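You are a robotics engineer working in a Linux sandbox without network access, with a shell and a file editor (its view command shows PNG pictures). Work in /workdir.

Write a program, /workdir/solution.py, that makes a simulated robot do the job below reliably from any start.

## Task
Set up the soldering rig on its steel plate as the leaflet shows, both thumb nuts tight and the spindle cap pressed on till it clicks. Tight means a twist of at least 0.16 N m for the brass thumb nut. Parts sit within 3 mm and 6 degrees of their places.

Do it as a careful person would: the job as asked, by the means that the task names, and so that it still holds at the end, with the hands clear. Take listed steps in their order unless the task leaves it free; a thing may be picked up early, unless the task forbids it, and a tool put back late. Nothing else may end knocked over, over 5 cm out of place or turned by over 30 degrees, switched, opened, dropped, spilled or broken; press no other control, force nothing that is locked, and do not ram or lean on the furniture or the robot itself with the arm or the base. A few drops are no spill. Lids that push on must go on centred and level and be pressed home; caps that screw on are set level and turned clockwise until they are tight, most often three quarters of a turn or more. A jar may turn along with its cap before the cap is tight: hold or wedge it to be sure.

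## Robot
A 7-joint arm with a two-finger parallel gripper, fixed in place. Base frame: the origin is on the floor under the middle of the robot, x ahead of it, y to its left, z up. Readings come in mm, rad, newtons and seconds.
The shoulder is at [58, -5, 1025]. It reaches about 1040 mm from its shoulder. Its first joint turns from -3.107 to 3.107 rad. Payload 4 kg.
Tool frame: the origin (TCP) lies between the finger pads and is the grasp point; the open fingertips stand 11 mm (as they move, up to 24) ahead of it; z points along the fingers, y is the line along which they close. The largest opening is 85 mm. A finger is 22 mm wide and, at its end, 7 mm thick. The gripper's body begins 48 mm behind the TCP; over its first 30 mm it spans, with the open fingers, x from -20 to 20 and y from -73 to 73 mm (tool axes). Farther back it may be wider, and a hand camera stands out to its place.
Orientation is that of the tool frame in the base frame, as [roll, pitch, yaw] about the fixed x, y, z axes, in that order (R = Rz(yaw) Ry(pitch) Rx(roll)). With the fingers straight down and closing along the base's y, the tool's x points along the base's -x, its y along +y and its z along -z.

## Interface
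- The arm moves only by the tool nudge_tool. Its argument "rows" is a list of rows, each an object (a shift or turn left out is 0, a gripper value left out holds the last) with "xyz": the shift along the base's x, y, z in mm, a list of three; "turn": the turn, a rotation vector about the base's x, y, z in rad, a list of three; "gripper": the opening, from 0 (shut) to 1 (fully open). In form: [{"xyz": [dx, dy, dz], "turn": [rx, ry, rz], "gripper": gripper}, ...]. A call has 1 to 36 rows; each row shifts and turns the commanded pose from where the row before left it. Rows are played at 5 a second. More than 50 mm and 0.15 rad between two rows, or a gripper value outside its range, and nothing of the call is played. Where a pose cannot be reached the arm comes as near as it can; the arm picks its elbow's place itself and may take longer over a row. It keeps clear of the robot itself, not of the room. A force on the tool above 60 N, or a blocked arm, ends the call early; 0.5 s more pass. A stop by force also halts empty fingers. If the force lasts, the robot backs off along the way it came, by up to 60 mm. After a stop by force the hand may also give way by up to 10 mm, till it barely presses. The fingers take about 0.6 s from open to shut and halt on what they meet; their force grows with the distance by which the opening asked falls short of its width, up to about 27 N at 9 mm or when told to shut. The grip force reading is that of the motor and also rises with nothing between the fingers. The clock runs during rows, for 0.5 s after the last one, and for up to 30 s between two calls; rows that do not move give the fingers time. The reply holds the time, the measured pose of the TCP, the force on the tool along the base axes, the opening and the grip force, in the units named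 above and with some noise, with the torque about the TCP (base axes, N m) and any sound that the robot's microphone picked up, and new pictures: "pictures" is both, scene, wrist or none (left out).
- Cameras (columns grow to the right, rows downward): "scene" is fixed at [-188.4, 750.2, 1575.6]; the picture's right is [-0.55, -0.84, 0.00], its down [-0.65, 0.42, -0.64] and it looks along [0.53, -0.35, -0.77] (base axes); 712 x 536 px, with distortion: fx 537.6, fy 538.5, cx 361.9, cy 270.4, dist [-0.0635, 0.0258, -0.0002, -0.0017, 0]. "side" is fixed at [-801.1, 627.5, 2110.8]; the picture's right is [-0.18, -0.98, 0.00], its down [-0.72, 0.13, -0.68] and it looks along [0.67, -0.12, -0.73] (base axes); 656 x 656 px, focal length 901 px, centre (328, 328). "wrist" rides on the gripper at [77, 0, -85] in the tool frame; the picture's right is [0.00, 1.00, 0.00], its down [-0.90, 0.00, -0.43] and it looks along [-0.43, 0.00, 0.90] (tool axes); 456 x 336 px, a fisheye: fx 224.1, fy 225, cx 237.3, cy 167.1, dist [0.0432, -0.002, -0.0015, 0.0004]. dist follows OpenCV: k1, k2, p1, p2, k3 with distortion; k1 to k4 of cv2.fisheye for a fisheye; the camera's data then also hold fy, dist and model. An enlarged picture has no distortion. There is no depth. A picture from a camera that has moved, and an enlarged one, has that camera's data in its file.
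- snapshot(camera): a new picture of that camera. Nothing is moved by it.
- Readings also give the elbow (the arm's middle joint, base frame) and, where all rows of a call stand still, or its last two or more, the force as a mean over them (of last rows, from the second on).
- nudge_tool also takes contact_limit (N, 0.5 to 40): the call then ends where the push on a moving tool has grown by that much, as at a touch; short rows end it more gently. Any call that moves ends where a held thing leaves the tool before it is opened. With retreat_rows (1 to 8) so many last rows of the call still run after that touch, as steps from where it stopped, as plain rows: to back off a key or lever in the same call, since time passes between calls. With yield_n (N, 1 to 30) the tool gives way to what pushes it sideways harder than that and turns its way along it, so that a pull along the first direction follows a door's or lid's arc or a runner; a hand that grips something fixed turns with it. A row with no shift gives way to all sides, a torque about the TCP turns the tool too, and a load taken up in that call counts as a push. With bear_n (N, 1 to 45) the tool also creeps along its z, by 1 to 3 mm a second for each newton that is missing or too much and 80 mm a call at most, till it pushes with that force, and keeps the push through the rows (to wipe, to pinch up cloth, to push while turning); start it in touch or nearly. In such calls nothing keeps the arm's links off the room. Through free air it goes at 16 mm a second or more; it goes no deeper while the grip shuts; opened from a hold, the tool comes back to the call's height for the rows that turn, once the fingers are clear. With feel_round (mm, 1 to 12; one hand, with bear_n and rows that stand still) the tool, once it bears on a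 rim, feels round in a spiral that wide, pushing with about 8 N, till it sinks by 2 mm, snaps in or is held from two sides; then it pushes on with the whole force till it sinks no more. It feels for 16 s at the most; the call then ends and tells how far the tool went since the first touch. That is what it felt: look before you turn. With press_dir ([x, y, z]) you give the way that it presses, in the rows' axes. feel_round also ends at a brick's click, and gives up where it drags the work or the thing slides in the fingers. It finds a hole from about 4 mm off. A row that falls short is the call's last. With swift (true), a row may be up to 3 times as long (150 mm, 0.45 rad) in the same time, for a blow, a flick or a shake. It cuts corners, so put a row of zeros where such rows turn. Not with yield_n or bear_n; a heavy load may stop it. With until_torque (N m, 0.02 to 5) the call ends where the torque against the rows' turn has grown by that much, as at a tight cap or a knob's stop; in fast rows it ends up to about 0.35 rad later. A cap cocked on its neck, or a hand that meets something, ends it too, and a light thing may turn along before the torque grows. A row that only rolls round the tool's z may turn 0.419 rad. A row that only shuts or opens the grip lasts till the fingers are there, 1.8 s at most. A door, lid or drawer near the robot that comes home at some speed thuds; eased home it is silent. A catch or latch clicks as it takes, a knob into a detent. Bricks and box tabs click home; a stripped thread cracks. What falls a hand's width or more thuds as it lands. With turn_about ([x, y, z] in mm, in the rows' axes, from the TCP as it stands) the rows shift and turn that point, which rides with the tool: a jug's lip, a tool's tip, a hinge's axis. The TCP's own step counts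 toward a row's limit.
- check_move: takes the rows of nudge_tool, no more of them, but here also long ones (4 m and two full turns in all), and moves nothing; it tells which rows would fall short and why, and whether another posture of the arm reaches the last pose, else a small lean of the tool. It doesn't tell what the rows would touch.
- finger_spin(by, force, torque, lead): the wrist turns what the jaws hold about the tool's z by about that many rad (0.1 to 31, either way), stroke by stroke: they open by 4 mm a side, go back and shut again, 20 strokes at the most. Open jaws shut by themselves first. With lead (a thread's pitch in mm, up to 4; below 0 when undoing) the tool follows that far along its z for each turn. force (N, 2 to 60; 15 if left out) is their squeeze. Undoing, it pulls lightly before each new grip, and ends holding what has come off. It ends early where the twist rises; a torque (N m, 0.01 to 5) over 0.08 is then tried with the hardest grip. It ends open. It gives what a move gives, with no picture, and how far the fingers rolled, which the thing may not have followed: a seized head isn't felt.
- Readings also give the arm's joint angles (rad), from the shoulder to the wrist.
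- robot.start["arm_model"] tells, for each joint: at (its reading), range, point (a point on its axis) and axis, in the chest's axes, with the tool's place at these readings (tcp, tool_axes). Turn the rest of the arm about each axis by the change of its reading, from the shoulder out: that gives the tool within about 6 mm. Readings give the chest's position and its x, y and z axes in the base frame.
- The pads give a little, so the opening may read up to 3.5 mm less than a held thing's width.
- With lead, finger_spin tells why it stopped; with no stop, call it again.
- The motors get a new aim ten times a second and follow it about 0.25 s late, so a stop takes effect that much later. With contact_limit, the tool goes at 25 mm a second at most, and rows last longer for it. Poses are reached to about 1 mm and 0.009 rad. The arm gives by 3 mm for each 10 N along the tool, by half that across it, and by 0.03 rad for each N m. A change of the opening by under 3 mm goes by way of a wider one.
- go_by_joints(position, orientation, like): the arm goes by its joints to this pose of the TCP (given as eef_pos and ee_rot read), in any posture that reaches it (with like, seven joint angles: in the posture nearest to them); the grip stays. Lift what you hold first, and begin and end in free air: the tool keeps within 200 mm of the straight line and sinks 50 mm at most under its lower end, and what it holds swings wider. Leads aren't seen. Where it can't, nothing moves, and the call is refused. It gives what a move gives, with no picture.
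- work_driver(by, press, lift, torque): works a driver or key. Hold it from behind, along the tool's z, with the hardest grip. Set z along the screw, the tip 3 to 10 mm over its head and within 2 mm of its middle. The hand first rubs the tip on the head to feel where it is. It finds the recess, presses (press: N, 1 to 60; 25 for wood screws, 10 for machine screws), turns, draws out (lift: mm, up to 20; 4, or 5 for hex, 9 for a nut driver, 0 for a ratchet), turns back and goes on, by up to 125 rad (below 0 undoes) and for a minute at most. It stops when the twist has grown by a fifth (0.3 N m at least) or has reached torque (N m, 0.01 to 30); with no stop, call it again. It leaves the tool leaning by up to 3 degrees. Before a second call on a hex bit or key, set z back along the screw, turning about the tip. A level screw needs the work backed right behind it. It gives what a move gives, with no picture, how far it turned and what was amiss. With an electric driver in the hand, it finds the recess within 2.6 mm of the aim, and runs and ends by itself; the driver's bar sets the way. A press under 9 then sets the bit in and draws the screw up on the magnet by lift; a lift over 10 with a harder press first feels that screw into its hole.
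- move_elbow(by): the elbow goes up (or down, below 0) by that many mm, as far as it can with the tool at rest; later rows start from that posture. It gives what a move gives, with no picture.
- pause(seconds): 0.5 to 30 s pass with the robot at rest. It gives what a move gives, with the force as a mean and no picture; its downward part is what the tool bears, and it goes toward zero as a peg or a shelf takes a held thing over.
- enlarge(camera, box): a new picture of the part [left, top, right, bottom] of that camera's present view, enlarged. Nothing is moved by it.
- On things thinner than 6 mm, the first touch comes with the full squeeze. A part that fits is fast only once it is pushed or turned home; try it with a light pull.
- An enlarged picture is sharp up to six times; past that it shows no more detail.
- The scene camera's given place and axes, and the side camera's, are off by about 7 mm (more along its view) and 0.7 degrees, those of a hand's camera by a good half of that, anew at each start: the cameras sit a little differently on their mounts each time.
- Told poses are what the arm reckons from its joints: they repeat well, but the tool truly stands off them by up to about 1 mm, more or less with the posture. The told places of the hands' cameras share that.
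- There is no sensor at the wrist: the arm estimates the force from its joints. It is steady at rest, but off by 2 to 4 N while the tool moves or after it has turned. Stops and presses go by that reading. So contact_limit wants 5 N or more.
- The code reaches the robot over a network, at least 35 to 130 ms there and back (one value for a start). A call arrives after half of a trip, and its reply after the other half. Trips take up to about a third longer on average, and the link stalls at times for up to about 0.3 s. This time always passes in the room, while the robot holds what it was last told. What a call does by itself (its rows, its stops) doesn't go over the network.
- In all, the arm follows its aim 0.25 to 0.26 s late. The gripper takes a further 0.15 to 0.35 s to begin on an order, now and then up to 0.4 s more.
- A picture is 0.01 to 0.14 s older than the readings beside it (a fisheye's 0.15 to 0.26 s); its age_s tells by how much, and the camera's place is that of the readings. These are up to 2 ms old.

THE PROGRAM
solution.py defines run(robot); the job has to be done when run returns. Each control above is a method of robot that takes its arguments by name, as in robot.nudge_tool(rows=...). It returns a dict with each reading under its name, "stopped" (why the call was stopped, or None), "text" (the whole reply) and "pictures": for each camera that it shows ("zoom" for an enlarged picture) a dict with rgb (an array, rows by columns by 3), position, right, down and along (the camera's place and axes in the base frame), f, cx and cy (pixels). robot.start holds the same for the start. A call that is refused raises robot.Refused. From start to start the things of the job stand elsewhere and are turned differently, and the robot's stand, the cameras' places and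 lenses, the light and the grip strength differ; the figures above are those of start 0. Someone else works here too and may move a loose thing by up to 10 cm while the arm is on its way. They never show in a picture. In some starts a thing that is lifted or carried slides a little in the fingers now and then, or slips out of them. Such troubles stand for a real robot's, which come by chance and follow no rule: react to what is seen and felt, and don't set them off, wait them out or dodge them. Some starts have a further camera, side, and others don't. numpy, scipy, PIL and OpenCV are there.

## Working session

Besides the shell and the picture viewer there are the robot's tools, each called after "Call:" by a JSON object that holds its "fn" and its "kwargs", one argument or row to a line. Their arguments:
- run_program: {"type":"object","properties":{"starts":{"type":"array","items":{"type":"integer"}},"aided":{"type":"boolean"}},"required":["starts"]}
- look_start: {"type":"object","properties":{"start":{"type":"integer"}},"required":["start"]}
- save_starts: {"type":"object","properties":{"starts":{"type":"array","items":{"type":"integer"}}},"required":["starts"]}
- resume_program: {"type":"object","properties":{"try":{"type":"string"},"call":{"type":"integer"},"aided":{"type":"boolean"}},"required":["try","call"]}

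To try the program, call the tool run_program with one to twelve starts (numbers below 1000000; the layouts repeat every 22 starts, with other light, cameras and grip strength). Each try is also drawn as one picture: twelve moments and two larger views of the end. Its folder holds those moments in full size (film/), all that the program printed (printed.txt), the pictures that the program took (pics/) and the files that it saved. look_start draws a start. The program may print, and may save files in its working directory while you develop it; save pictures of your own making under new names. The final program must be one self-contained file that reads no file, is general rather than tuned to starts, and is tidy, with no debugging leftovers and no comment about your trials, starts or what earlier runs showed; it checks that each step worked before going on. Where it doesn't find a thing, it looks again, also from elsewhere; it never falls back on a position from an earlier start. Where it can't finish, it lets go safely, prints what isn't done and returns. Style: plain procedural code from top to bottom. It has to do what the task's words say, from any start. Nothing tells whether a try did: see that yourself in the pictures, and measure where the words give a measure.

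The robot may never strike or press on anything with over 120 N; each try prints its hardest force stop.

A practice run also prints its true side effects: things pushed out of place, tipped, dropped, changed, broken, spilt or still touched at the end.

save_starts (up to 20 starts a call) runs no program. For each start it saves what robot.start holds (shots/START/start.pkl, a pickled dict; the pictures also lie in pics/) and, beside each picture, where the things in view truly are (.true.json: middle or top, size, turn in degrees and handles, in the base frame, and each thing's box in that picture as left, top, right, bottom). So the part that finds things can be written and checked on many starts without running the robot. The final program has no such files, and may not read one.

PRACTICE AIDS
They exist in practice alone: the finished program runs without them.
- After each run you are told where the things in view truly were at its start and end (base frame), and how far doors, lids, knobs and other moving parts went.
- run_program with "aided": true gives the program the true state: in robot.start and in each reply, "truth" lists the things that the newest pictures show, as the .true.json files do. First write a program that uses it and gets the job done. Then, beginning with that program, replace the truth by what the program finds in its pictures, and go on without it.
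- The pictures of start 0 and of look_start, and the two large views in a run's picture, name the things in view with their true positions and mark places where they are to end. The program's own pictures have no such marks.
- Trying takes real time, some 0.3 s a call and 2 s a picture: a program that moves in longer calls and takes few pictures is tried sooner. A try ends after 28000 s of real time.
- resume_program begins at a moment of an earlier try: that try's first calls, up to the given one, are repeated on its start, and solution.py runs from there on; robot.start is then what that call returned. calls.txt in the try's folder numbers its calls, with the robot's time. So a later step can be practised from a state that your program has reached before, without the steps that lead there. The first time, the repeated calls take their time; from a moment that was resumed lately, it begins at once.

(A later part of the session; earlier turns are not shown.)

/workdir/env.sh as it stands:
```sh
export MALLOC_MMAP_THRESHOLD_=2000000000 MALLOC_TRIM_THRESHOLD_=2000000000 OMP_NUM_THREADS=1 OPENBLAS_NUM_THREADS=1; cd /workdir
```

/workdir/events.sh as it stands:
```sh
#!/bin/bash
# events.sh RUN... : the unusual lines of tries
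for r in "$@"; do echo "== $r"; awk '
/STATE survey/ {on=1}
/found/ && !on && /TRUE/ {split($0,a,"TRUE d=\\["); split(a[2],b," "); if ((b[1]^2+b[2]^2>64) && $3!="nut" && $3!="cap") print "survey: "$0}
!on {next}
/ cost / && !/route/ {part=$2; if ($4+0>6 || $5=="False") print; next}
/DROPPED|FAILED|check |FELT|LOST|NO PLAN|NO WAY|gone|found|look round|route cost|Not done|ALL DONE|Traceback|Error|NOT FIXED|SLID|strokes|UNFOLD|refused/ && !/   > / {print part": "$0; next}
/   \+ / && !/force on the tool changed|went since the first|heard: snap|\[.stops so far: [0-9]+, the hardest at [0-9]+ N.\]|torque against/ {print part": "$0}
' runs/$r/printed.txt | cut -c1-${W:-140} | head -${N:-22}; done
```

```bash
. /workdir/env.sh; sed -i "s/\\\\\[.stops so far: \[0-9\]+, the hardest at \[0-9\]+ N.\\\\\]/\\\\[.stops so far: [0-9]+(, the hardest at [0-9]+ N)?.\\\\]/" events.sh; cat events.sh | tail -3; for r in 59 60 56 62; do W=170 N=400 ./events.sh 028_start$r | grep -v "look round" | head -60; done
```

```text
/DROPPED|FAILED|check |FELT|LOST|NO PLAN|NO WAY|gone|found|look round|route cost|Not done|ALL DONE|Traceback|Error|NOT FIXED|SLID|strokes|UNFOLD|refused/ && !/   > / {print part": "$0; next}
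/   \+ / && !/force on the tool changed|went since the first|heard: snap|\[.stops so far: [0-9]+(, the hardest at [0-9]+ N)?.\]|torque against/ {print part": "$0}
' runs/$r/printed.txt | cut -c1-${W:-140} | head -${N:-22}; done
== 028_start59
survey: [86] found dish [501.43 170.18 740.  ] 0.0 0.06 0.06 TRUE d=[-482.4  444.8   -0.3] tilt=0/0
carrier: [201]   FELT [ 0.22 -0.28  0.86] [-0.6  1.1  0.2]
board: [220]   DROPPED board 28 [422.57 498.09 831.9 ] 73.97
board: [223]   LOST 0.0
board: [548] FAILED board
dish: [581] found dish [ 18.83 614.08 739.17] 0.0 0.25 0.13 TRUE d=[0.2 0.9 0.6] tilt=0/0
jar: [615]   DROPPED jar 5 [344.28 499.38 852.8 ] 74.56
jar: [618]   LOST 0.0
jar: [693] found jar [312.72 366.65 756.7 ] 93.43 0.16 0.11 TRUE d=[0.1 2.  1.5] tilt=89/93
[693] jar cost 10.11 True gap 3 pick [-109.26   47.24  -16.91] place [-286.86  -44.99   -0.01]
jar: [698]    + nudge_tool ['the upper arm leant on something, up to 31 N', 'stops so far: 1', 'stopped in row 2: the arm was blocked (upper arm on something outside); th
jar: [700] found jar [312.38 367.38 755.42] 89.07 0.11 0.07 TRUE d=[0.4 1.3 1.3] tilt=89/89
[700] jar cost 8.87 True gap 3 pick [-109.4    47.99  -15.62] place [-287.12  -39.99   -0.01]
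jar: [705]    + nudge_tool ['the upper arm leant on something, up to 19 N', 'stops so far: 1']
jar: [706]    + nudge_tool ['the upper arm leant on something, up to 23 N', 'stops so far: 1']
jar: [708] found jar [312.61 367.29 755.76] 87.41 0.18 0.12 TRUE d=[0.1 1.3 0.3] tilt=89/87
jar: [709]    + nudge_tool ['the upper arm leant on something, up to 9 N', 'stops so far: 1']
jar: [710]    + nudge_tool ['the upper arm leant on something, up to 17 N', 'stops so far: 1']
jar: [711]    + nudge_tool ['the upper arm leant on something, up to 10 N', 'stops so far: 1']
jar: [712]    + nudge_tool ['the upper arm leant on something, up to 6 N', 'stops so far: 1']
jar: [725]   FELT [1.33 1.5  2.48] [-3.5 -9.3 10.8]
tin: [753]   FELT [-4.3  -1.31  7.81] [-3.7 -2.4  8.3]
tin: [754]   FELT [ 0.   -3.51  5.51] [3.5 8.9 4.5]
tin: [755]   FELT [ 2.4  -1.71  3.51] [-0.6  1.5  4.9]
tin: [756]   FELT [3.4  0.49 3.01] [-1.7  0.   2.8]
tin: [760]   up or down SLID 0.35 0.36 [ 1.61 -0.7   3.83]
tin: [760]   NOT FIXED True
tin: [768] found tin [372.79 452.94 755.15] 9.24 0.31 0.29 TRUE d=[0.6 0.2 0. ] tilt=9/9
tin: [776] found tin [373.21 452.93 755.28] 9.24 0.3 0.28 TRUE d=[ 0.2  0.2 -0.1] tilt=9/9
tin: [782]   route cost 113 True False
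[795] sponge cost 11.1 False gap 6 pick [-140.83   29.     16.25] place [-212.29   29.     16.25]
spindle: [857]   DROPPED spindle 17 [346.69 589.94 835.47] 38.79
spindle: [860]   LOST 0.0
spindle: [885] found spindle [351.1  605.34 749.91] 0.0 0.39 0.39 TRUE d=[-0.1  0.7  1.3] tilt=0/0
spindle: [893] found spindle [350.42 605.09 750.93] 0.0 0.46 0.46 TRUE d=[0.6 0.9 0.3] tilt=0/0
spindle: [899]   up or down SLID 0.46 0.54 [-0.46 -0.36 -1.45]
spool: [926]   DROPPED spool 0 [446.85 397.96 841.88] 78.46
spool: [929]   LOST 0.0
spool: [1254] FAILED spool
iron: [1268]   DROPPED iron 14 [381.51 398.78 821.21] 52.36
iron: [1271]   LOST 0.0
iron: [1296] found iron [425.   324.7  740.08] 0.0 0.06 0.06 TRUE d=[ 5.8 13.8 44.4] tilt=37/0
iron: [1296] iron NO PLAN 162.0 [425.   324.7  740.08] TRUE d=[ 5.8 13.8 44.4] tilt=37/0
iron: [1328] found iron [474.05 314.07 740.05] 0.0 0.2 0.2 TRUE d=[-43.3  24.4  44.4] tilt=37/0
iron: [1436] found iron [478.   356.72 740.19] 0.0 0.14 0.13 TRUE d=[-33.3  13.7  35.3] tilt=91/0
[1436] iron cost 21.34 True gap 6 pick [-271.81  -35.     -0.  ] place [-285.48  -35.03    0.01]
iron: [1470] found iron [469.83 375.87 739.93] 0.0 0.08 0.06 TRUE d=[-14.1   3.6  35.6] tilt=130/0
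iron: [1470] iron NO PLAN 162.0 [469.83 375.87 739.93] TRUE d=[-14.1   3.6  35.6] tilt=130/0
iron: [1502] found iron [465.68 362.67 740.02] 0.0 0.08 0.08 TRUE d=[-9.9 16.8 35.5] tilt=130/0
iron: [1502] iron NO PLAN 162.0 [465.68 362.67 740.02] TRUE d=[-9.9 16.8 35.5] tilt=130/0
iron: [1509] FAILED iron
iron: Not done ['board', 'clamp', 'clamp', 'nut', 'nut', 'spool', 'cap', 'iron'] 2163.060240154
== 028_start60
spacer: [45]   DROPPED spacer 0 [703.65 146.06 833.12] 63.05
spacer: [48]   LOST 0.0
spacer: [100] found spacer [733.15 266.45 746.84] 90.61 0.39 0.27 TRUE d=[-1.  -0.5  0.3] tilt=90/91
[100] spacer cost 9.98 True gap 6 pick [-102.74   54.3    17.77] place [-130.8   -35.01    0.01]
spacer: [104]   route cost 71 True False
spacer: [109] found spacer [733.4  266.7  746.53] 89.79 0.65 0.45 TRUE d=[-1.2 -0.8  0.4] tilt=90/90
clamp: [203]   FELT [-1.99 -0.36 -0.47] [ 0.  -0.6  0.7]
nut: [267]   FELT [0.45 0.03 0.46] [6.2 2.3 6. ]
nut: [303] found nut [747.21 287.75 740.16] 0.0 0.44 0.44 TRUE d=[-0.2 -0.8 -0.5] tilt=0/0
[303] nut cost 5.82 False gap 6 pick [-38.2 -15.    0. ] place [-150.28  -15.      0.  ]
nut: [307]   route cost 47 False False
nut: [348]   FELT [ 0.53  0.8  -0.05] [-2.8  0.4  9.5]
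tin: [442]   route cost 51 True False
[455] sponge cost 9.78 False gap 6 pick [-297.69  -14.53  -14.64] place [-257.52  -14.53  -14.64]
spool: [545]   DROPPED spool 15 [518.32 207.26 841.01] 78.1
spool: [548]   LOST 0.0
spool: [573]   gone cap 0.0
spool: [573] found spool [518.83 206.81 740.  ] 0.0 0.5 0.5 TRUE d=[-0.8 -0.8  0. ] tilt=0/0
spool: [649] found cap [ 678.63 -256.77  740.02] 0.0 0.55 0.52 
iron: [690]   DROPPED iron 11 [ 454.15 -127.71  819.49] 52.24
iron: [693]   LOST 0.0
iron: [718] found iron [ 413.74 -162.91  739.69] 0.0 0.26 0.07 TRUE d=[-0.2  0.  -0.2] tilt=0/0
iron: ALL DONE 475.101395315
== 028_start56
spacer: [52]   DROPPED spacer 35 [402.68 482.44 832.72] 63.22
spacer: [55]   LOST 0.0
spacer: [107] found spacer [399.32 478.81 750.31] 0.0 0.27 0.27 TRUE d=[ 1.7 -0.8  0.7] tilt=0/0
carrier: [148]   DROPPED carrier 2 [276.86 432.13 818.17] 63.79
carrier: [151]   LOST 0.0
carrier: [176] found carrier [207.79 390.77 739.61] 0.0 0.26 0.26 TRUE d=[ 1.2 -0.8 -0.1] tilt=0/0
[176] carrier cost 11.12 True gap 1.5 pick [-111.   -5.   -0.] place [-284.12   -4.99   -0.01]
carrier: [184] found carrier [208.42 390.58 739.41] 0.0 0.33 0.33 TRUE d=[ 0.6 -0.6  0.1] tilt=0/0
[187] carrier cost 10.79 True gap 1.5 pick [-290.81   -0.      0.  ] place [-104.21   -0.01    0.01]
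carrier: [195] found carrier [208.89 390.52 739.45] 0.0 0.32 0.32 TRUE d=[ 0.1 -0.5  0. ] tilt=0/0
[198] carrier cost 10.64 True gap 1.5 pick [-295.71   35.      0.  ] place [-100.34   34.99    0.01]
carrier: [206] found carrier [209.13 390.32 739.65] 0.0 0.23 0.23 TRUE d=[-0.1 -0.3 -0.2] tilt=0/0
[209] carrier cost 7.81 True gap 1.5 pick [-294.58  -20.      0.  ] place [-280.52  -19.99   -0.01]
carrier: [217] found carrier [209.32 390.41 739.49] 0.0 0.32 0.32 TRUE d=[-0.3 -0.4  0. ] tilt=0/0
[220] carrier cost 7.79 True gap 1.5 pick [-115.46  -20.     -0.  ] place [-280.52  -19.99   -0.01]
[230] carrier cost 11.32 True gap 1.5 pick [-110.42   10.     -0.  ] place [-284.38   10.01   -0.01]
carrier: [238] found carrier [208.62 390.57 739.63] 0.0 0.28 0.28 TRUE d=[ 0.4 -0.6 -0.1] tilt=0/0
[241] carrier cost 12.85 True gap 6 pick [-288.6   15.     0. ] place [-105.77   14.99    0.01]
carrier: [249] found carrier [208.96 390.48 739.7 ] 0.0 0.22 0.22 TRUE d=[ 0.  -0.5 -0.2] tilt=0/0
carrier: [257]    + nudge_tool ['stopped in row 23: the held thing left the tool; the commanded pose is now the measured one']
carrier: [258]   LOST 0.0
carrier: [283] found carrier [305.81 385.59 753.83] 0.0 0.11 0.11 TRUE d=[ 1.2 -2.6  0.7] tilt=6/0
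carrier: [291] found carrier [307.18 384.27 753.83] 7.05 0.34 0.33 TRUE d=[ 0.1 -0.8  0.7] tilt=6/7
carrier: [299] found carrier [307.89 384.61 753.52] 6.7 0.23 0.22 TRUE d=[-0.5 -1.2  1. ] tilt=6/7
clamp: [366]   FELT [ 0.11 -0.58 -0.31] [-0.8  0.9  8.8]
clamp: [394]   FELT [-1.39  0.83 -0.35] [-0.1 -0.4  0.2]
cradle: [449]   route cost 503.87 True True
cradle: [452]   route cost 47 False False
cradle: [461]   route cost 159 False True
jar: [504]   route cost 42 False False
jar: [513]   route cost 126 False True
tin: [559] found tin [540.31 248.03 739.89] 0.0 0.1 0.1 TRUE d=[ 0.7 -1.   0.1] tilt=0/0
tin: [572]   route cost 68 True False
iron: [704]   DROPPED iron 11 [358.09 249.65 813.81] 45.86
iron: [707]   LOST 0.0
iron: [732] found iron [444.66 150.65 739.9 ] 0.0 0.15 0.15 TRUE d=[-68.1 -29.8  -0.4] tilt=180/0
iron: [740] found iron [446.96 149.25 739.23] 0.0 0.18 0.18 TRUE d=[-70.4 -28.4   0.3] tilt=180/0
iron: ALL DONE 436.839164715
== 028_start62
carrier: [97]   DROPPED carrier 27 [331.08 230.12 809.27] 55.32
carrier: [100]   LOST 0.0
carrier: [125] found carrier [330.33 230.07 753.07] 0.0 0.24 0.13 TRUE d=[-0.3 -1.1  0.4] tilt=0/0
carrier: [133] found carrier [330.8  229.2  753.82] 0.0 0.26 0.26 TRUE d=[-0.8 -0.2 -0.3] tilt=0/0
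carrier: [149]   FELT [-0.58 -0.6   0.24] [ 1.  -1.1  0.6]
board: [168]   DROPPED board 1 [378.55 373.81 830.83] 72.81
board: [171]   LOST 0.0
board: [496] FAILED board
cradle: [497]   route cost 11553 False False
cradle: [511]   route cost 210 True True
dish: [541]   DROPPED dish 5 [397.48 576.77 808.12] 40.86
dish: [544]   LOST 0.0
dish: [550]   route cost 61 False False
dish: [556]   route cost 321 False False
dish: [562]   route cost 100 False True
dish: [573] found dish [384.33 612.84 739.11] 0.0 0.23 0.23 TRUE d=[-0.3 -1.8  0.6] tilt=0/0
dish: [581] found dish [384.52 612.24 739.68] 0.0 0.29 0.29 TRUE d=[-0.5 -1.2  0.1] tilt=0/0
dish: [589] found dish [384.54 612.04 739.66] 0.0 0.3 0.3 TRUE d=[-0.5 -1.   0.1] tilt=0/0
dish: [597] found dish [384.13 611.66 740.02] 0.0 0.21 0.21 TRUE d=[-0.1 -0.7 -0.3] tilt=0/0
dish: [605] found dish [384.21 612.18 740.25] 0.0 0.3 0.3 TRUE d=[-0.2 -1.2 -0.5] tilt=0/0
dish: [616]   up or down SLID 0.5 0.63 [-0.9  -0.69 -2.73]
dish: [621]   up or down SLID 0.46 0.61 [-0.75 -0.59 -2.94]
jar: [643]   DROPPED jar 11 [524.26 215.17 815.32] 37.26
jar: [646]   LOST 0.0
jar: [671] found jar [ 56.   597.09 779.45] 130.48 0.12 0.05 TRUE d=[ 530.9 -417.4   -9.6] tilt=89/130
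jar: [671] jar NO PLAN 71.57 [ 56.   597.09 779.45] TRUE d=[ 530.9 -417.4   -9.6] tilt=89/130
jar: [674]   route cost 36 True False
jar: [754] found jar [574.55 212.7  757.58] 92.04 0.13 0.09 TRUE d=[ 2.5 -2.   0.1] tilt=89/92
[754] jar cost 6.89 True gap 6 pick [-277.16  -40.7   -17.79] place [-278.29   50.     -0.  ]
jar: [763] found jar [575.67 209.23 755.41] 87.97 0.23 0.16 TRUE d=[-1.1  1.4  0.9] tilt=89/88
[763] jar cost 7.46 True gap 6 pick [-268.01  -36.16  -20.08] place [-278.3   50.    -0. ]
jar: [771] found jar [575.86 209.54 755.62] 87.93 0.23 0.16 TRUE d=[-1.3  1.   0.7] tilt=89/88
[771] jar cost 6.77 True gap 6 pick [-269.43  -36.48  -18.01] place [-278.24   50.     -0.  ]
jar: [779] found jar [575.98 209.87 755.43] 88.01 0.24 0.16 TRUE d=[-1.4  0.7  0.9] tilt=89/88
[779] jar cost 6.31 True gap 6 pick [-270.82  -36.87  -16.  ] place [-278.22   50.     -0.  ]
jar: [787] found jar [575.8  210.19 754.98] 88.04 0.25 0.17 TRUE d=[-1.2  0.4  1.3] tilt=89/88
[787] jar cost 6.89 True gap 6 pick [-269.8   -36.66  -17.54] place [-278.3   50.    -0. ]
jar: [795] found jar [575.59 211.09 755.12] 88.79 0.26 0.18 TRUE d=[-1.1 -0.5  1.5] tilt=89/89
jar: [799]    + nudge_tool ['stopped in row 7: the held thing left the tool; the commanded pose is now the measured one']
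jar: [800]   LOST 0.0
jar: [800]   route cost 111 False True
jar: [825] found jar [ 56.39 596.93 779.29] 130.87 0.12 0.05 TRUE d=[ 528.5 -412.1  -10.4] tilt=89/131
jar: [825] jar NO PLAN 82.33 [ 56.39 596.93 779.29] TRUE d=[ 528.5 -412.1  -10.4] tilt=89/131
jar: [828]   route cost 36 True False
jar: [858] FAILED jar
tin: [871]   route cost 130 True False
tin: [873]   DROPPED tin 0 [658.44 331.32 830.89] 58.96
tin: [876]   LOST 0.0
tin: [901] found tin [665.65 318.06 740.33] 0.0 0.18 0.18 TRUE d=[-0.6 -2.1 -0.3] tilt=0/0
tin: [909] found tin [666.03 317.3  740.87] 0.0 0.22 0.22 TRUE d=[-1.  -1.3 -0.9] tilt=0/0
tin: [917] found tin [665.5  316.94 740.1 ] 0.0 0.17 0.17 TRUE d=[-0.5 -0.9 -0.1] tilt=0/0
tin: [925] found tin [665.57 317.68 741.43] 0.0 0.3 0.3 TRUE d=[-0.6 -1.7 -1.4] tilt=0/0
tin: [931]   route cost 128 True False
tin: [937]   up or down SLID 0.45 0.71 [ 1.44 -1.06 -5.19]
tin: [937]   route cost 32 True False
tin: [942]   up or down SLID 0.42 0.69 [ 1.47 -1.02 -5.17]
sponge: [966]    + nudge_tool ['stopped in row 11: the held thing left the tool; the commanded pose is now the measured one']
sponge: [967]   LOST 0.0
sponge: [992] found sponge [426.55 536.84 739.66] 0.0 0.61 0.61 TRUE d=[-0.5 -0.8  1.1] tilt=0/0
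```

```bash
. /workdir/env.sh; for r in 63 49 52 53; do W=150 N=400 ./events.sh 028_start$r | grep -v "look round" | head -50; done
```

```text
== 028_start63
spacer: [81] found spacer [ 20.09 521.29 747.53] 0.0 0.37 0.37 TRUE d=[ 0.9 -0.3  0.5] tilt=0/0
spacer: [92] found spacer [ 19.82 521.63 747.63] 0.0 0.39 0.39 TRUE d=[ 1.2 -0.6  0.4] tilt=0/0
spacer: [103] found spacer [ 20.03 521.51 747.67] 0.0 0.44 0.44 TRUE d=[ 1.  -0.5  0.3] tilt=0/0
spacer: [121]   DROPPED spacer 7 [212.12 467.77 841.13] 71.57
spacer: [124]   LOST 0.0
spacer: [149] found spacer [173.76 456.99 745.51] 86.53 0.36 0.24 TRUE d=[0.9 0.2 0.9] tilt=90/87
[149] spacer cost 16.51 True gap 6 pick [-192.02  -38.41    4.06] place [-70.6   55.    -0.01]
spacer: [157] found spacer [174.09 457.38 747.  ] 89.53 0.26 0.18 TRUE d=[ 0.4 -0.1 -0.1] tilt=90/90
[157] spacer cost 10.45 True gap 6 pick [-187.66  -35.47   -1.12] place [-70.8   55.    -0.01]
[167] spacer cost 14.41 True gap 6 pick [-198.13  -34.4    16.13] place [-70.59  55.    -0.01]
spacer: [175] found spacer [174.36 457.53 747.04] 89.55 0.17 0.12 TRUE d=[ 0.1 -0.2 -0.1] tilt=90/90
[175] spacer cost 13.36 True gap 6 pick [-197.22  -34.63   14.14] place [-70.65  55.    -0.01]
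spacer: [198]   FELT [ 0.08 -1.22  1.59] [-2.4  8.1  6.6]
spacer: [199]   FELT [-0.02 -0.02  1.29] [ 0.8 -0.7 -1.1]
carrier: [226]   FELT [-0.97  0.36  0.22] [0.9 1.1 5.9]
clamp: [297]   DROPPED clamp 9 [276.76 426.27 834.66] 69.53
clamp: [300]   LOST 0.0
clamp: [350]   gone cradle 0.0
clamp: [350]   gone tin 0.0
clamp: [400] found cradle [668.99 443.11 739.98] 0.0 0.28 0.15 TRUE d=[ 3.  -1.1 -0.7] tilt=0/0
clamp: [400] found tin [693.13 354.16 740.04] 0.0 0.17 0.08 TRUE d=[ 0.9 -0.2 -0. ] tilt=0/0
clamp: [450]   gone cradle 0.0
clamp: [450]   gone tin 0.0
clamp: [450] found tin [409.14 535.03 765.52] 74.64 0.13 0.08 TRUE d=[ 273.1 -189.5  -14.5] tilt=0/75
clamp: [475]   gone tin 0.0
clamp: [500] found cradle [668.62 443.39 740.04] 0.0 0.28 0.14 TRUE d=[ 3.4 -1.4 -0.7] tilt=0/0
clamp: [500] found tin [693.22 354.44 740.02] 0.0 0.15 0.07 TRUE d=[ 0.8 -0.4 -0. ] tilt=0/0
clamp: [550]   gone cradle 0.0
clamp: [550]   gone tin 0.0
clamp: [550] found tin [428.54 538.11 772.49] 126.27 0.11 0.05 TRUE d=[ 276.5 -179.3   -8.6] tilt=0/126
clamp: [575]   gone tin 0.02
clamp: [600] found cradle [668.66 443.09 739.97] 0.0 0.28 0.14 TRUE d=[ 3.3 -1.1 -0.7] tilt=0/0
clamp: [600] found tin [693.12 354.19 740.03] 0.0 0.15 0.07 TRUE d=[ 0.9 -0.2 -0. ] tilt=0/0
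clamp: [625] FAILED clamp
[625] cradle cost 38.26 False gap 6 pick [-202.01   14.92   -5.94] place [-270.17   14.92   -5.94]
cradle: [639]   DROPPED cradle 3 [511.49 381.31 811.29] 42.98
cradle: [642]   LOST 0.0
cradle: [667]   gone tin 0.0
cradle: [667] found cradle [571.97 414.74 740.  ] 0.0 0.21 0.21 TRUE d=[ 3.  -0.7 -0.7] tilt=0/0
cradle: [667] found tin [426.89 543.01 771.59] 125.89 0.11 0.05 TRUE d=[ 278.2 -184.1   -7.8] tilt=0/126
[667] cradle cost 6.42 True gap 6 pick [-92.78   5.     0.  ] place [-197.3     4.97   -0.  ]
dish: [697]   route cost 22 True False
dish: [708]   DROPPED dish 0 [332.51 558.07 839.38] 71.74
dish: [711]   LOST 0.0
dish: [736]   gone tin 0.01
dish: [736] found dish [401.13 551.41 739.76] 0.0 0.22 0.22 TRUE d=[ 0.9  0.6 -0. ] tilt=0/0
jar: [813] found tin [693.26 354.4  740.07] 0.0 0.15 0.07 TRUE d=[ 0.7 -0.4 -0.1] tilt=0/0
tin: [826]   route cost 78 True False
tin: [828]   DROPPED tin 14 [300.38 503.06 847.56] 74.0
== 028_start49
carrier: [112]   FELT [-1.16 -0.25  0.32] [-1.2 -0.5  1.9]
board: [131]   DROPPED board 0 [328.71 528.75 830.53] 72.69
board: [134]   LOST 0.0
board: [159] found board [285.81 577.34 756.29] 0.0 0.26 0.26 TRUE d=[ 0.2 -0.3 -2.5] tilt=12/0
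[159] board cost 11.0 True gap 6 pick [-99.95  -0.     0.  ] place [-98.69  -0.01   0.02]
board: [167] found board [285.82 577.17 753.84] 12.83 0.4 0.24 TRUE d=[ 0.3  0.1 -0. ] tilt=12/13
[167] board cost 12.92 True gap 6 pick [-100.03   -0.02   12.83] place [-98.69  -0.01   0.02]
[179] board cost 12.84 True gap 6 pick [-280.05    0.04  -12.53] place [-278.69    0.01   -0.02]
board: [187] found board [288.   579.24 753.8 ] 12.2 0.4 0.25 TRUE d=[0.1 1.  0. ] tilt=12/12
[192] board cost 13.34 True gap 6 pick [-276.25  -14.27  -12.59] place [-278.77  -14.99   -0.02]
board: [200] found board [290.88 582.07 753.52] 11.95 0.12 0.07 TRUE d=[0.2 1.1 0.3] tilt=12/12
[200] board cost 13.06 True gap 6 pick [-90.41   9.41  12.11] place [-98.75   9.99   0.02]
[212] board cost 13.19 True gap 6 pick [-270.34   -9.75  -12.18] place [-278.75   -9.99   -0.02]
[219] board cost 11.67 True gap 6 pick [-270.78   -7.16   -7.79] place [-278.7     0.01   -0.02]
[231] board cost 12.42 True gap 6 pick [-273.46   12.55   -8.  ] place [-278.71   20.01   -0.02]
board: [239] found board [301.62 602.13 748.51] 0.0 0.1 0.05 TRUE d=[-0.6  0.9  4.3] tilt=15/0
[239] board cost 11.48 True gap 6 pick [-83.11 -10.     0.  ] place [-98.62 -10.01   0.02]
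board: [247] found board [301.23 602.85 753.42] 14.57 0.27 0.08 TRUE d=[-0.5  0.3 -0.6] tilt=15/15
clamp: [282] found clamp [260.88 554.86 755.13] 90.73 0.18 0.13 TRUE d=[-1.1  0.4  0. ] tilt=90/91
clamp: [304]   DROPPED clamp 19 [279.34 535.84 837.35] 70.1
clamp: [307]   LOST 0.0
[307] clamp cost 19.34 False gap 6 pick [-22.82 -40.72  -1.33] place [-283.24   50.      0.  ]
clamp: [315] found clamp [260.72 555.33 754.61] 90.35 0.29 0.2 TRUE d=[-0.9  0.   0.4] tilt=90/90
[320] clamp cost 27.16 False gap 6 pick [-22.67 -40.35  -0.09] place [-283.22   50.      0.  ]
clamp: [328] found clamp [253.65 566.33 754.37] 90.93 0.25 0.18 TRUE d=[-1.7 -0.3  0.8] tilt=90/91
clamp: [328] found clamp [288.78 540.3  739.57] 0.0 0.15 0.15 TRUE d=[-0.8 -0.5  0.5] tilt=0/0
[328] clamp cost 59.54 False gap 3 pick [-282.43   50.     -0.  ] place [-282.4   50.     0. ]
clamp: [376] clamp NO PLAN 733.29 [253.65 566.33 754.37] TRUE d=[-2.7 -0.3  0.8] tilt=90/91
clamp: [383] found clamp [250.59 566.43 755.67] 88.83 0.22 0.16 TRUE d=[ 0.5 -0.4 -0.8] tilt=90/89
clamp: [408]   gone nut 0.0
clamp: [408]   gone spindle 0.0
clamp: [408] found nut [234.24 522.87 746.86] 9.85 0.46 0.43 TRUE d=[-0.2  1.   0.9] tilt=0/10
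clamp: [408] found spindle [183.47 760.97 745.42] 90.18 0.19 0.13 TRUE d=[10.5 -7.1  1.7] tilt=96/90
clamp: [408] found clamp [257.87 570.78 753.93] 94.5 0.28 0.19 TRUE d=[-0.6 -0.1  1.5] tilt=90/94
[408] clamp cost 20.31 False gap 6 pick [-35.28 -39.49  -0.96] place [-292.16   55.     -0.  ]
clamp: [416] found clamp [257.46 570.89 754.66] 90.84 0.36 0.25 TRUE d=[-0.1 -0.   0.4] tilt=90/91
[416] clamp cost 19.19 False gap 6 pick [-34.88 -40.84  -0.07] place [-287.1   50.     0. ]
[428] clamp cost 27.16 False gap 6 pick [-34.63 -40.67  -0.07] place [-287.1   50.     0. ]
clamp: [436] found clamp [265.91 583.41 755.01] 90.48 0.28 0.2 TRUE d=[-0.   0.1  0. ] tilt=90/90
clamp: [436] clamp NO PLAN 124.98 [265.91 583.41 755.01] TRUE d=[-0.   0.1  0. ] tilt=90/90
clamp: [443] found clamp [258.78 584.38 753.75] 89.33 0.15 0.11 TRUE d=[-1.1  0.6  1.9] tilt=90/89
clamp: [443] clamp NO PLAN 177.47 [258.78 584.38 753.75] TRUE d=[-1.1  0.6  1.9] tilt=90/89
clamp: [450] found clamp [258.83 584.53 753.86] 89.28 0.15 0.1 TRUE d=[-1.1  0.5  1.6] tilt=90/89
clamp: [450] clamp NO PLAN 177.08 [258.83 584.53 753.86] TRUE d=[-1.1  0.5  1.6] tilt=90/89
clamp: [457] found clamp [266.29 583.05 754.75] 90.47 0.31 0.21 TRUE d=[-0.4  0.5  0.1] tilt=90/90
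clamp: [457] clamp NO PLAN 80.53 [266.29 583.05 754.75] TRUE d=[-0.4  0.5  0.1] tilt=90/90
clamp: [488]   gone nut 0.0
clamp: [488] found nut [245.32 525.79 747.86] 0.0 0.43 0.43 TRUE d=[-0.3  0.2 -0.2] tilt=0/0
clamp: [488] found clamp [266.79 587.8  754.6 ] 91.88 0.1 0.07 TRUE d=[1.  9.6 0.9] tilt=90/92
== 028_start52
board: [125]   DROPPED board 0 [274.02 419.13 830.44] 72.12
board: [128]   LOST 0.0
board: [153] found board [265.03 484.38 740.67] 0.0 0.16 0.16 TRUE d=[1.  0.6 5.1] tilt=13/0
[153] board cost 20.17 True gap 1.5 pick [-307.22   40.      0.  ] place [-275.39   40.01    0.01]
board: [161] found board [265.05 484.79 745.37] 13.37 0.25 0.15 TRUE d=[0.7 0.1 0.5] tilt=13/13
board: [218] found board [260.53 480.44 740.68] 0.0 0.17 0.17 TRUE d=[1.5 1.6 5.1] tilt=13/0
[218] board cost 16.79 True gap 1.5 pick [-125.36  -20.     -0.  ] place [-94.58 -20.01  -0.01]
board: [226] found board [260.19 481.6  745.7 ] 13.92 0.18 0.11 TRUE d=[1.6 0.3 0.1] tilt=13/14
board: [258] found board [251.11 475.86 745.56] 13.47 0.17 0.05 TRUE d=[0.6 0.  0.3] tilt=14/13
board: [266] found board [250.83 476.19 745.29] 13.75 0.27 0.08 TRUE d=[ 0.9 -0.3  0.5] tilt=14/14
board: [290] FAILED board
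dish: [331]   DROPPED dish 6 [357.91 472.6  805.87] 40.8
dish: [334]   LOST 0.0
dish: [359]   gone clamp 0.0
dish: [359]   gone clamp 0.0
dish: [359]   gone board 0.04
dish: [359] found clamp [147.69 409.52 752.95] 0.0 0.36 0.36 TRUE d=[0.7 0.  0.1] tilt=0/0
dish: [359] found clamp [101.2  464.57 753.03] 0.0 0.34 0.34 TRUE d=[ 1.2 -0.   0.1] tilt=0/0
dish: [359] found dish [360.64 496.81 740.06] 0.0 0.25 0.25 TRUE d=[-0.6  1.2  7.7] tilt=14/0
dish: [359] found board [228.28 464.21 741.18] 0.0 0.11 0.05 TRUE d=[-0.3  0.8  6.6] tilt=12/0
dish: [392] found dish [362.71 566.91 739.91] 0.0 0.31 0.31 TRUE d=[ 2.3  1.1 -0.2] tilt=0/0
dish: [400] found dish [363.5  567.94 738.53] 0.0 0.35 0.35 TRUE d=[1.5 0.1 1.2] tilt=0/0
jar: [432]   route cost 100 True False
tin: [458]   route cost 66 True False
tin: [460]   DROPPED tin 8 [401.97 361.64 845.34] 73.89
tin: [463]   LOST 0.0
tin: [788] FAILED tin
sponge: [802]   DROPPED sponge 9 [335.53 491.28 805.13] 34.53
sponge: [805]   LOST 0.0
sponge: [830] found sponge [324.32 527.24 740.53] 0.0 0.57 0.57 TRUE d=[0.7 0.8 0.2] tilt=0/0
spindle: [871]   DROPPED spindle 9 [415.   270.84 845.96] 51.27
spindle: [874]   LOST 0.0
spindle: [899] found spindle [904.31 366.35 741.88] 41.11 0.25 0.13 TRUE d=[-474.5 -109.6   -4.1] tilt=96/41
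spindle: [899] spindle NO PLAN 165.56 [904.31 366.35 741.88] TRUE d=[-474.5 -109.6   -4.1] tilt=96/41
spindle: [902]   route cost 27 False True
spindle: [956] found spindle [ 34.72 571.75 739.98] 0.0 0.22 0.1 TRUE d=[ 378.3 -309.7   -8.8] tilt=96/0
spindle: [1014] found spindle [832.58 359.08 741.63] 43.4 0.23 0.12 TRUE d=[-436.  -105.3   -3.1] tilt=96/43
spindle: [1014] spindle NO PLAN 1381.12 [832.58 359.08 741.63] TRUE d=[-436.  -105.3   -3.1] tilt=96/43
spindle: [1046] found spindle [ 14.   589.63 739.98] 0.0 0.08 0.07 TRUE d=[ 399.  -327.6   -8.8] tilt=96/0
spindle: [1079] found spindle [ 34.95 571.62 740.  ] 0.0 0.2 0.1 TRUE d=[ 378.1 -309.6   -8.8] tilt=96/0
spindle: [1087] found spindle [-16.91 618.68 742.47] 42.88 0.12 0.05 TRUE d=[ 424.7 -339.2   -4.1] tilt=96/43
spindle: [1095] FAILED spindle
iron: Not done ['board', 'clamp', 'clamp', 'nut', 'nut', 'tin', 'spindle', 'spool', 'cap'] 1316.791846185
== 028_start53
spacer: [78]   DROPPED spacer 6 [412.25 393.19 832.8 ] 63.72
spacer: [81]   LOST 0.0
spacer: [106] found spacer [389.86 375.9  749.99] 0.0 0.08 0.08 TRUE d=[ 3.1 -2.9 -1. ] tilt=90/0
spacer: [110]   route cost 22 True False
spacer: [114] found spacer [399.62 367.48 758.87] 89.89 0.38 0.27 TRUE d=[-0.2 -0.8 -0.9] tilt=90/90
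[114] spacer cost 6.57 True gap 6 pick [-94.85  55.02  -4.65] place [-85.49 -35.     0.01]
spacer: [117]    + nudge_tool ['the upper arm leant on something, up to 32 N', 'hardest press of base, trunk or arm so far: 32 N', 'stops so far: 1', 
spacer: [118]   route cost 47 True False
spacer: [119]    + nudge_tool ['the upper arm leant on something, up to 65 N', 'hardest press of base, trunk or arm so far: 63 N', 'stops so far: 2', 
spacer: [122]    + nudge_tool ['hardest press of base, trunk or arm so far: 63 N', 'stops so far: 2']
spacer: [123]    + nudge_tool ['hardest press of base, trunk or arm so far: 63 N', 'stops so far: 2']
spacer: [127]    + nudge_tool ['hardest press of base, trunk or arm so far: 63 N', 'stops so far: 2']
spacer: [128]    + nudge_tool ['hardest press of base, trunk or arm so far: 63 N', 'stops so far: 2']
spacer: [132]    + nudge_tool ['hardest press of base, trunk or arm so far: 63 N', 'stops so far: 2']
spacer: [133]    + nudge_tool ['hardest press of base, trunk or arm so far: 63 N', 'stops so far: 2']
spacer: [137]    + nudge_tool ['hardest press of base, trunk or arm so far: 63 N', 'stops so far: 2']
spacer: [138]    + nudge_tool ['hardest press of base, trunk or arm so far: 63 N', 'stops so far: 2']
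spacer: [142]    + nudge_tool ['hardest press of base, trunk or arm so far: 63 N', 'stops so far: 2']
spacer: [143]    + nudge_tool ['hardest press of base, trunk or arm so far: 63 N', 'stops so far: 2']
spacer: [146] found spacer [385.24 380.72 758.76] 91.18 0.17 0.12 TRUE d=[ 1.3 -1.4 -0.6] tilt=90/91
[146] spacer cost 6.14 True gap 6 pick [-273.73   53.8     2.02] place [-85.36 -35.     0.01]
spacer: [147]    + nudge_tool ['hardest press of base, trunk or arm so far: 63 N', 'stops so far: 2']
spacer: [148]    + nudge_tool ['hardest press of base, trunk or arm so far: 63 N', 'stops so far: 2']
spacer: [149]    + nudge_tool ['hardest press of base, trunk or arm so far: 63 N', 'stops so far: 2']
spacer: [150]   route cost 36 True False
spacer: [151]    + nudge_tool ['hardest press of base, trunk or arm so far: 63 N', 'stops so far: 2']
spacer: [152]    + nudge_tool ['hardest press of base, trunk or arm so far: 63 N', 'stops so far: 2']
spacer: [155]    + nudge_tool ['hardest press of base, trunk or arm so far: 63 N', 'stops so far: 2']
spacer: [156]    + nudge_tool ['hardest press of base, trunk or arm so far: 63 N', 'stops so far: 2']
spacer: [157]    + nudge_tool ['hardest press of base, trunk or arm so far: 63 N', 'stops so far: 2']
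spacer: [161]    + nudge_tool ['hardest press of base, trunk or arm so far: 63 N', 'stops so far: 2']
spacer: [162]    + nudge_tool ['hardest press of base, trunk or arm so far: 63 N', 'stops so far: 2']
spacer: [166]    + nudge_tool ['hardest press of base, trunk or arm so far: 63 N', 'stops so far: 2']
spacer: [167]    + nudge_tool ['hardest press of base, trunk or arm so far: 63 N', 'stops so far: 2']
spacer: [171]    + nudge_tool ['hardest press of base, trunk or arm so far: 63 N', 'stops so far: 2']
spacer: [172]    + nudge_tool ['hardest press of base, trunk or arm so far: 63 N', 'stops so far: 2']
spacer: [176]    + nudge_tool ['hardest press of base, trunk or arm so far: 63 N', 'stops so far: 2']
spacer: [177]    + nudge_tool ['hardest press of base, trunk or arm so far: 63 N', 'stops so far: 2']
spacer: [180] found spacer [398.65 367.26 756.23] 88.15 0.36 0.25 TRUE d=[ 0.8 -0.6  1.5] tilt=90/88
[180] spacer cost 6.19 True gap 6 pick [-276.01   53.15   -0.89] place [-85.39 -35.     0.01]
spacer: [181]    + nudge_tool ['hardest press of base, trunk or arm so far: 63 N', 'stops so far: 2']
spacer: [182]    + nudge_tool ['hardest press of base, trunk or arm so far: 63 N', 'stops so far: 2']
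spacer: [183]    + nudge_tool ['hardest press of base, trunk or arm so far: 63 N', 'stops so far: 2']
spacer: [184]   route cost 36 True False
spacer: [185]    + nudge_tool ['hardest press of base, trunk or arm so far: 63 N', 'stops so far: 2']
spacer: [186]    + nudge_tool ['hardest press of base, trunk or arm so far: 63 N', 'stops so far: 2']
spacer: [189]    + nudge_tool ['hardest press of base, trunk or arm so far: 63 N', 'stops so far: 2']
spacer: [190]    + nudge_tool ['hardest press of base, trunk or arm so far: 63 N', 'stops so far: 2']
spacer: [191]    + nudge_tool ['hardest press of base, trunk or arm so far: 63 N', 'stops so far: 2']
```

```bash
. /workdir/env.sh; grep -l "LOST\|left the tool" runs/*/printed.txt | grep -v 028_ | while read f; do echo "== $f"; grep -B4 -A4 "LOST" $f | cut -c1-170 | head -24; done 2>&1 | head -150
```

```text
== runs/020_start0/printed.txt
== runs/021_start23/printed.txt
[89]   in hand [-0.19  0.03 -0.25] -0.21 0.66 0.29 TRUE d=[-1.4  0.1  0.4] tilt=1/0
[89]   in hand [-0.16  0.03 -0.57] -0.01 0.67 0.29 TRUE d=[-1.4  0.1  0. ] tilt=1/0
[91]    + nudge_tool ['stopped in row 3: the held thing left the tool; the commanded pose is now the measured one']
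[91]    > nudge_tool stopped in row 3: the held thing left the tool; the commanded pose is 
[92]   LOST 0.0
[117] look round 0.52
[117] found carrier [340.21 324.52 751.86] 0.0 0.24 TRUE d=[-1.2 -0.5 -1.4] tilt=0/0
[117] carrier cost 20.34 True gap 6 pick [-271.75  -25.     -0.  ] place [-93.97 -25.01   0.01]
[124]   two views [ 0.   -0.    0.03] [-0.6  -0.54 -1.82] z 10.04 0.28
== runs/021_start26/printed.txt
[86]   down [ 0.59 -0.4  -0.69  0.32  0.06  0.28] [1.  0.7 0.5]
[87]   gripped 55.9 56 [ 0.36 -0.06 -0.69 -0.09 -0.17  0.28] [0.9 0.2 0.2]
[88]    + nudge_tool ['stopped in row 5: the held thing left the tool; the commanded pose is now the measured one']
[88]    > nudge_tool stopped in row 5: the held thing left the tool; the commanded pose is 
[89]   LOST 0.0
[114] look round 0.67
[114] found carrier [261.51 358.47 754.04] 0.0 0.33 TRUE d=[ 0.5 -0.5 -0.5] tilt=0/0
[114] carrier cost 2.48 True gap 6 pick [-102.86  -15.      0.  ] place [-106.31  -15.     -0.01]
[121]   two views [ 0.   -0.    0.04] [-0.12  0.15  0.2 ] z 14.24 0.35
== runs/022_start24/printed.txt
[102]    + nudge_tool ['the tool went since the first touch: [14.6, -10.4, 4.5]']
[102]   FELT [ 14.41 -10.39  13.57] [16.  -7.9 12.1]
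[103]    + nudge_tool ['stopped in row 3: the held thing left the tool; the commanded pose is now the measured one']
[103]    > nudge_tool stopped in row 3: the held thing left the tool; the commanded pose is 
[107]   LOST 0.0
[132] look round 0.27
[157] look round 0.29
[182] look round 0.27
[207] look round 0.32
== runs/022_start25/printed.txt
[356]   in hand [-0.57 -0.03  0.11] -0.28 0.75 0.3 TRUE d=[-1.   0.5  1. ] tilt=0/0
[356]   in hand [-0.66 -0.02  0.22] -0.4 0.75 0.3 TRUE d=[-1.   0.4  1.1] tilt=0/0
[358]    + nudge_tool ['stopped in row 12: the held thing left the tool; the commanded pose is now the measured one']
[358]    > nudge_tool stopped in row 12: the held thing left the tool; the commanded pose is
[359]   LOST 0.0
[384] look round 0.57
[384] found sponge [ 92.2  504.27 749.25] 0.0 0.36 0.36 TRUE d=[0.8 0.7 2.5] tilt=6/0
[384] sponge cost 0.0 True gap 6 pick [-77.47  -0.     0.  ] place [-104.04    0.05    0.  ]
[391]   two views [-0.   -0.    0.06] [1.03 0.14 0.79] z 10.04 0.22
== runs/022_start26/printed.txt
[60]   down [-0.08 -0.67  0.6   0.11  0.32  0.12] [ 0.9 -0.3  0.2]
[61]   gripped 14.9 16 [0.04 0.72 0.48 0.11 0.32 0.12] [ 0.5 -1.4  0. ]
[63]    + nudge_tool ['stopped in row 2: the held thing left the tool; the commanded pose is now the measured one']
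[63]    > nudge_tool stopped in row 2: the held thing left the tool; the commanded pose is 
[63]   LOST 0.0
[88] look round 0.62
[88] found spacer [425.54 619.5  740.33] 0.0 0.47 0.47 TRUE d=[ 1.5 -1.5 -0.3] tilt=0/0
[88] spacer cost 0.53 True gap 6 pick [-44.67 -10.    -0.  ] place [-99.83 -10.     0.01]
[95]   two views [ 0.  0. -0.] [-0.26 -0.45  0.98] z 1.31 0.61
== runs/026_start58/printed.txt
[97]   turned 0.59 TRUE d=[-0.2  1.  -0.2] tilt=0/0
[97]   in hand [ 0.03 -0.02  3.62] -0.05 0.53 TRUE d=[-0.2  1.  -0.4] tilt=0/0
[99]    + nudge_tool ['stopped in row 5: the held thing left the tool; the commanded pose is now the measured one']
[99]    > nudge_tool stopped in row 5: the held thing left the tool; the commanded pose is 
[100]   LOST 0.0
[125] look round 0.55
[125]   aslant 0.0 0.01 [ -6.4    3.15 -12.46] [  5.72 -11.27  -1.71]
[125] found carrier [321.9  318.81 750.57] 0.0 0.11 0.11 TRUE d=[ 1.1  0.2 -4.1] tilt=13/0
[125] carrier NO PLAN 79.63 [321.9  318.81 750.57] TRUE d=[ 1.1  0.2 -4.1] tilt=13/0
== runs/026_start61/printed.txt
[232]   up or down 0.78 0.74 [ 0.7  -0.04 -0.9 ]
[232]   in hand [-0.07 -0.02  0.29] -0.37 0.78 TRUE d=[ 1.4 -0.5  1.1] tilt=0/0
[234]    + nudge_tool ['stopped in row 12: the held thing left the tool; the commanded pose is now the measured one']
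[234]    > nudge_tool stopped in row 12: the held thing left the tool; the commanded pose is
[235]   LOST 0.0
[260] look round 0.59
[260]   aslant 0.0 0.0 [-3.61  1.55  1.26] [-5.11 -3.98 -0.  ]
[260] found nut [360.74 501.83 747.86] 0.0 0.41 0.41 TRUE d=[ 1.3 -1.8 -0.2] tilt=0/0
[260] nut cost 0.0 True gap 6 pick [-194.15    0.     -0.  ] place [-81.26  -0.01  -0.01]
```

```bash
. /workdir/env.sh; grep -l "leant" runs/*/printed.txt; grep -m3 -B3 "leant" runs/028_start53/printed.txt | cut -c1-400; sed -n '112,120p' runs/028_start53/calls.txt | cut -c1-200; ls runs/028_start53 | head -30
```

```text
runs/028_start53/printed.txt
runs/028_start59/printed.txt
runs/028_start63/printed.txt
[113]   near view [ 3.11 -1.66 -0.14] 0.02 [0.17 0.41] TRUE d=[ 0.  -1.2 -0.9] tilt=90/0
[114] found spacer [399.62 367.48 758.87] 89.89 0.38 0.27 TRUE d=[-0.2 -0.8 -0.9] tilt=90/90
[114] spacer cost 6.57 True gap 6 pick [-94.85  55.02  -4.65] place [-85.49 -35.     0.01]
[117]    + nudge_tool ['the upper arm leant on something, up to 32 N', 'hardest press of base, trunk or arm so far: 32 N', 'stops so far: 1', 'stopped in row 15: the arm was blocked (upper arm on something outside); the commanded pose is now the measured one']
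[117]    > nudge_tool stopped in row 15: the arm was blocked (upper arm on something outside
[118]   route cost 47 True False
[119]    + nudge_tool ['the upper arm leant on something, up to 65 N', 'hardest press of base, trunk or arm so far: 63 N', 'stops so far: 2', 'stopped in row 2: the arm was blocked; the commanded pose is now the measured one']
--
[492] jar cost 0.0 True gap 6 pick [-61.89  -0.    -0.  ] place [-78.62   0.01   0.  ]
[493]    + nudge_tool ['hardest press of base, trunk or arm so far: 63 N', 'stops so far: 2']
[494]    + nudge_tool ['hardest press of base, trunk or arm so far: 63 N', 'stops so far: 2']
[495]    + nudge_tool ['the upper arm leant on something, up to 41 N', 'hardest press of base, trunk or arm so far: 63 N', 'stops so far: 3', 'stopped in row 5: the arm was blocked (upper arm on something outside); the commanded pose is now the measured one']
112 175.5 s nudge_tool
113 175.5 s enlarge
114 176.5 s enlarge
115 183.7 s nudge_tool
116 185.5 s nudge_tool
117 189.9 s nudge_tool
118 190.0 s enlarge
119 192.1 s nudge_tool
120 192.1 s enlarge
calls.txt
d0030_pick_iron.jpg
d0036_pick_tin.jpg
d0043_pick_spacer.jpg
d0049_hand_spacer.jpg
d0054_hand_spacer.jpg
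d0055_rig.jpg
d0061_rig.jpg
d0062_placed_spacer.jpg
d0070_pick_spacer.jpg
d0076_hand_spacer.jpg
d0113_pick_spacer.jpg
d0120_pick_spacer.jpg
d0153_pick_spacer.jpg
d0187_pick_spacer.jpg
d0346_pick_cradle.jpg
d0352_hand_cradle.jpg
d0356_hand_cradle.jpg
d0357_rig.jpg
d0364_rig.jpg
d0365_placed_cradle.jpg
d0372_pick_dish.jpg
d0378_hand_dish.jpg
d0415_pick_dish.jpg
d0424_pick_dish.jpg
d0430_hand_dish.jpg
d0435_hand_dish.jpg
d0439_hand_dish.jpg
d0450_pick_dish.jpg
d0458_pick_dish.jpg
```

```bash
. /workdir/env.sh; ls runs/028_start53/film runs/028_start53/*.png 2>/dev/null; grep -n -m3 -B6 "leant" runs/028_start63/printed.txt | cut -c1-250 | head -30; cat > /tmp/probe.py <<'EOF'
import numpy as np
def run(robot):
    s = robot.start
    for k in ("eef_pos","ee_rot","joint angles","elbow"): print(k, np.round(s[k],2))
    print(s["text"])
    r = robot.snapshot(camera="scene")
    r = robot.move_elbow(by=300)
    print(r["text"])
    r = robot.snapshot(camera="scene")
    print(" "*2500)
EOF
cp solution.py /tmp/solution_drop.py; cp /tmp/probe.py solution.py
```

```text
runs/028_start53/film.png

runs/028_start53/film:
00_0s.png
01_54s.png
02_92s.png
03_118s.png
04_174s.png
05_248s.png
06_363s.png
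07_523s.png
08_686s.png
09_859s.png
10_1184s.png
11_1315s.png
413-[1121]   DROPPED spindle 7 [328.69 558.18 863.32] 67.94
414-[1124]   LOST 0.0
415-[1149] look round 0.57
416-[1149]   aslant 0.01 0.02 [-2.25  3.87 -6.66] [-4.77  2.19  0.  ]
417-[1149] found spindle [355.51 616.77 750.81] 98.21 0.19 0.12 TRUE d=[1.4 0.1 0. ] tilt=96/98
418-[1149] spindle cost 16.65 True gap 6 pick [-141.58   53.12   -4.84] place [-78.   -44.99   0.  ]
419:[1151]    + nudge_tool ['the upper arm leant on something, up to 23 N', 'stops so far: 1', 'stopped in row 21: the arm was blocked (upper arm on something outside); the commanded pose is now the measured one']
420-[1151]    > nudge_tool stopped in row 21: the arm was blocked (upper arm on something outside
421:[1153]    + nudge_tool ['the upper arm leant on something, up to 77 N', 'hardest press of base, trunk or arm so far: 76 N', 'stops so far: 2', 'stopped in row 2: the arm was blocked (upper arm on something outside); the commanded pose is now the 
--
473-[1188]   aslant 0.3 0.31 [ 0.2  -0.05 -0.1 ] [-0.01 -0.02  0.  ]
474-[1188] STATE 13
475-[1188] spool cost 0.0 True gap 6 pick [-72.08   0.     0.  ] place [-70.65  -0.01   0.02]
476-[1189]    + nudge_tool ['hardest press of base, trunk or arm so far: 76 N', 'stops so far: 2']
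477-[1190]    + nudge_tool ['hardest press of base, trunk or arm so far: 76 N', 'stops so far: 2']
478-[1191]    + nudge_tool ['hardest press of base, trunk or arm so far: 76 N', 'stops so far: 2']
479:[1193]    + nudge_tool ['the upper arm leant on something, up to 18 N', 'hardest press of base, trunk or arm so far: 76 N', 'stops so far: 2']
```

Call:
{"fn": "resume_program", "kwargs": {
  "try": "028_start53",
  "call": 117
}}

```text
start 53: the program ran to its end; ended at 193 s after 3 calls; force stops 0; side effects: none; picture: runs/029_start53/film.png
truly, at the start (base frame, mm): steel base plate middle [438.0, 440.0, 765.0], turned -55.0 degrees; green carrier plate middle [321.0, 331.0, 758.0], turned -47.0 degrees; blue repair board middle [249.0, 610.0, 758.0], turned -45.0 degrees; black spacer middle [217.0, 430.0, 749.0], turned -31.0 degrees; red toe clamp middle [177.0, 593.0, 757.0], turned -45.0 degrees; black spacer middle [100.0, 590.0, 749.0], turned -48.0 degrees; red toe clamp middle [228.0, 542.0, 757.0], turned -45.0 degrees; reel spindle middle [264.0, 311.0, 767.0], turned -125.0 degrees; blue solder spool middle [546.0, 99.0, 754.0], turned -41.0 degrees; square steel dish middle [381.0, 652.0, 746.0], turned 141.0 degrees; yellow tip sponge middle [298.0, 713.0, 749.0], turned -170.0 degrees; brass wool tin middle [643.0, 259.0, 755.0], turned -52.0 degrees; shut flux jar middle [582.0, 204.0, 760.0], turned 100.0 degrees; grey iron cradle middle [681.0, 403.0, 757.0], turned 115.0 degrees; cordless iron middle [544.0, 247.0, 749.0], turned -133.0 degrees; brass thumb nut middle [97.0, 646.0, 746.0], turned -62.0 degrees
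truly, at the end (base frame, mm): steel base plate middle [438.0, 440.0, 765.0], turned -55.0 degrees; green carrier plate middle [321.0, 331.0, 758.0], turned -47.0 degrees; blue repair board middle [249.0, 610.0, 758.0], turned -45.0 degrees; black spacer middle [393.0, 373.0, 758.0], turned 45.0 degrees; red toe clamp middle [177.0, 593.0, 757.0], turned -45.0 degrees; black spacer middle [341.0, 495.0, 760.0], turned -33.0 degrees; red toe clamp middle [228.0, 542.0, 757.0], turned -45.0 degrees; reel spindle middle [264.0, 311.0, 767.0], turned -125.0 degrees; blue solder spool middle [546.0, 99.0, 754.0], turned -41.0 degrees; square steel dish middle [381.0, 652.0, 746.0], turned 141.0 degrees; yellow tip sponge middle [298.0, 713.0, 749.0], turned -170.0 degrees; brass wool tin middle [643.0, 259.0, 755.0], turned -52.0 degrees; shut flux jar middle [582.0, 204.0, 760.0], turned 100.0 degrees; grey iron cradle middle [681.0, 403.0, 757.0], turned 115.0 degrees; cordless iron middle [544.0, 247.0, 749.0], turned -133.0 degrees; brass thumb nut middle [97.0, 646.0, 746.0], turned -62.0 degrees
```

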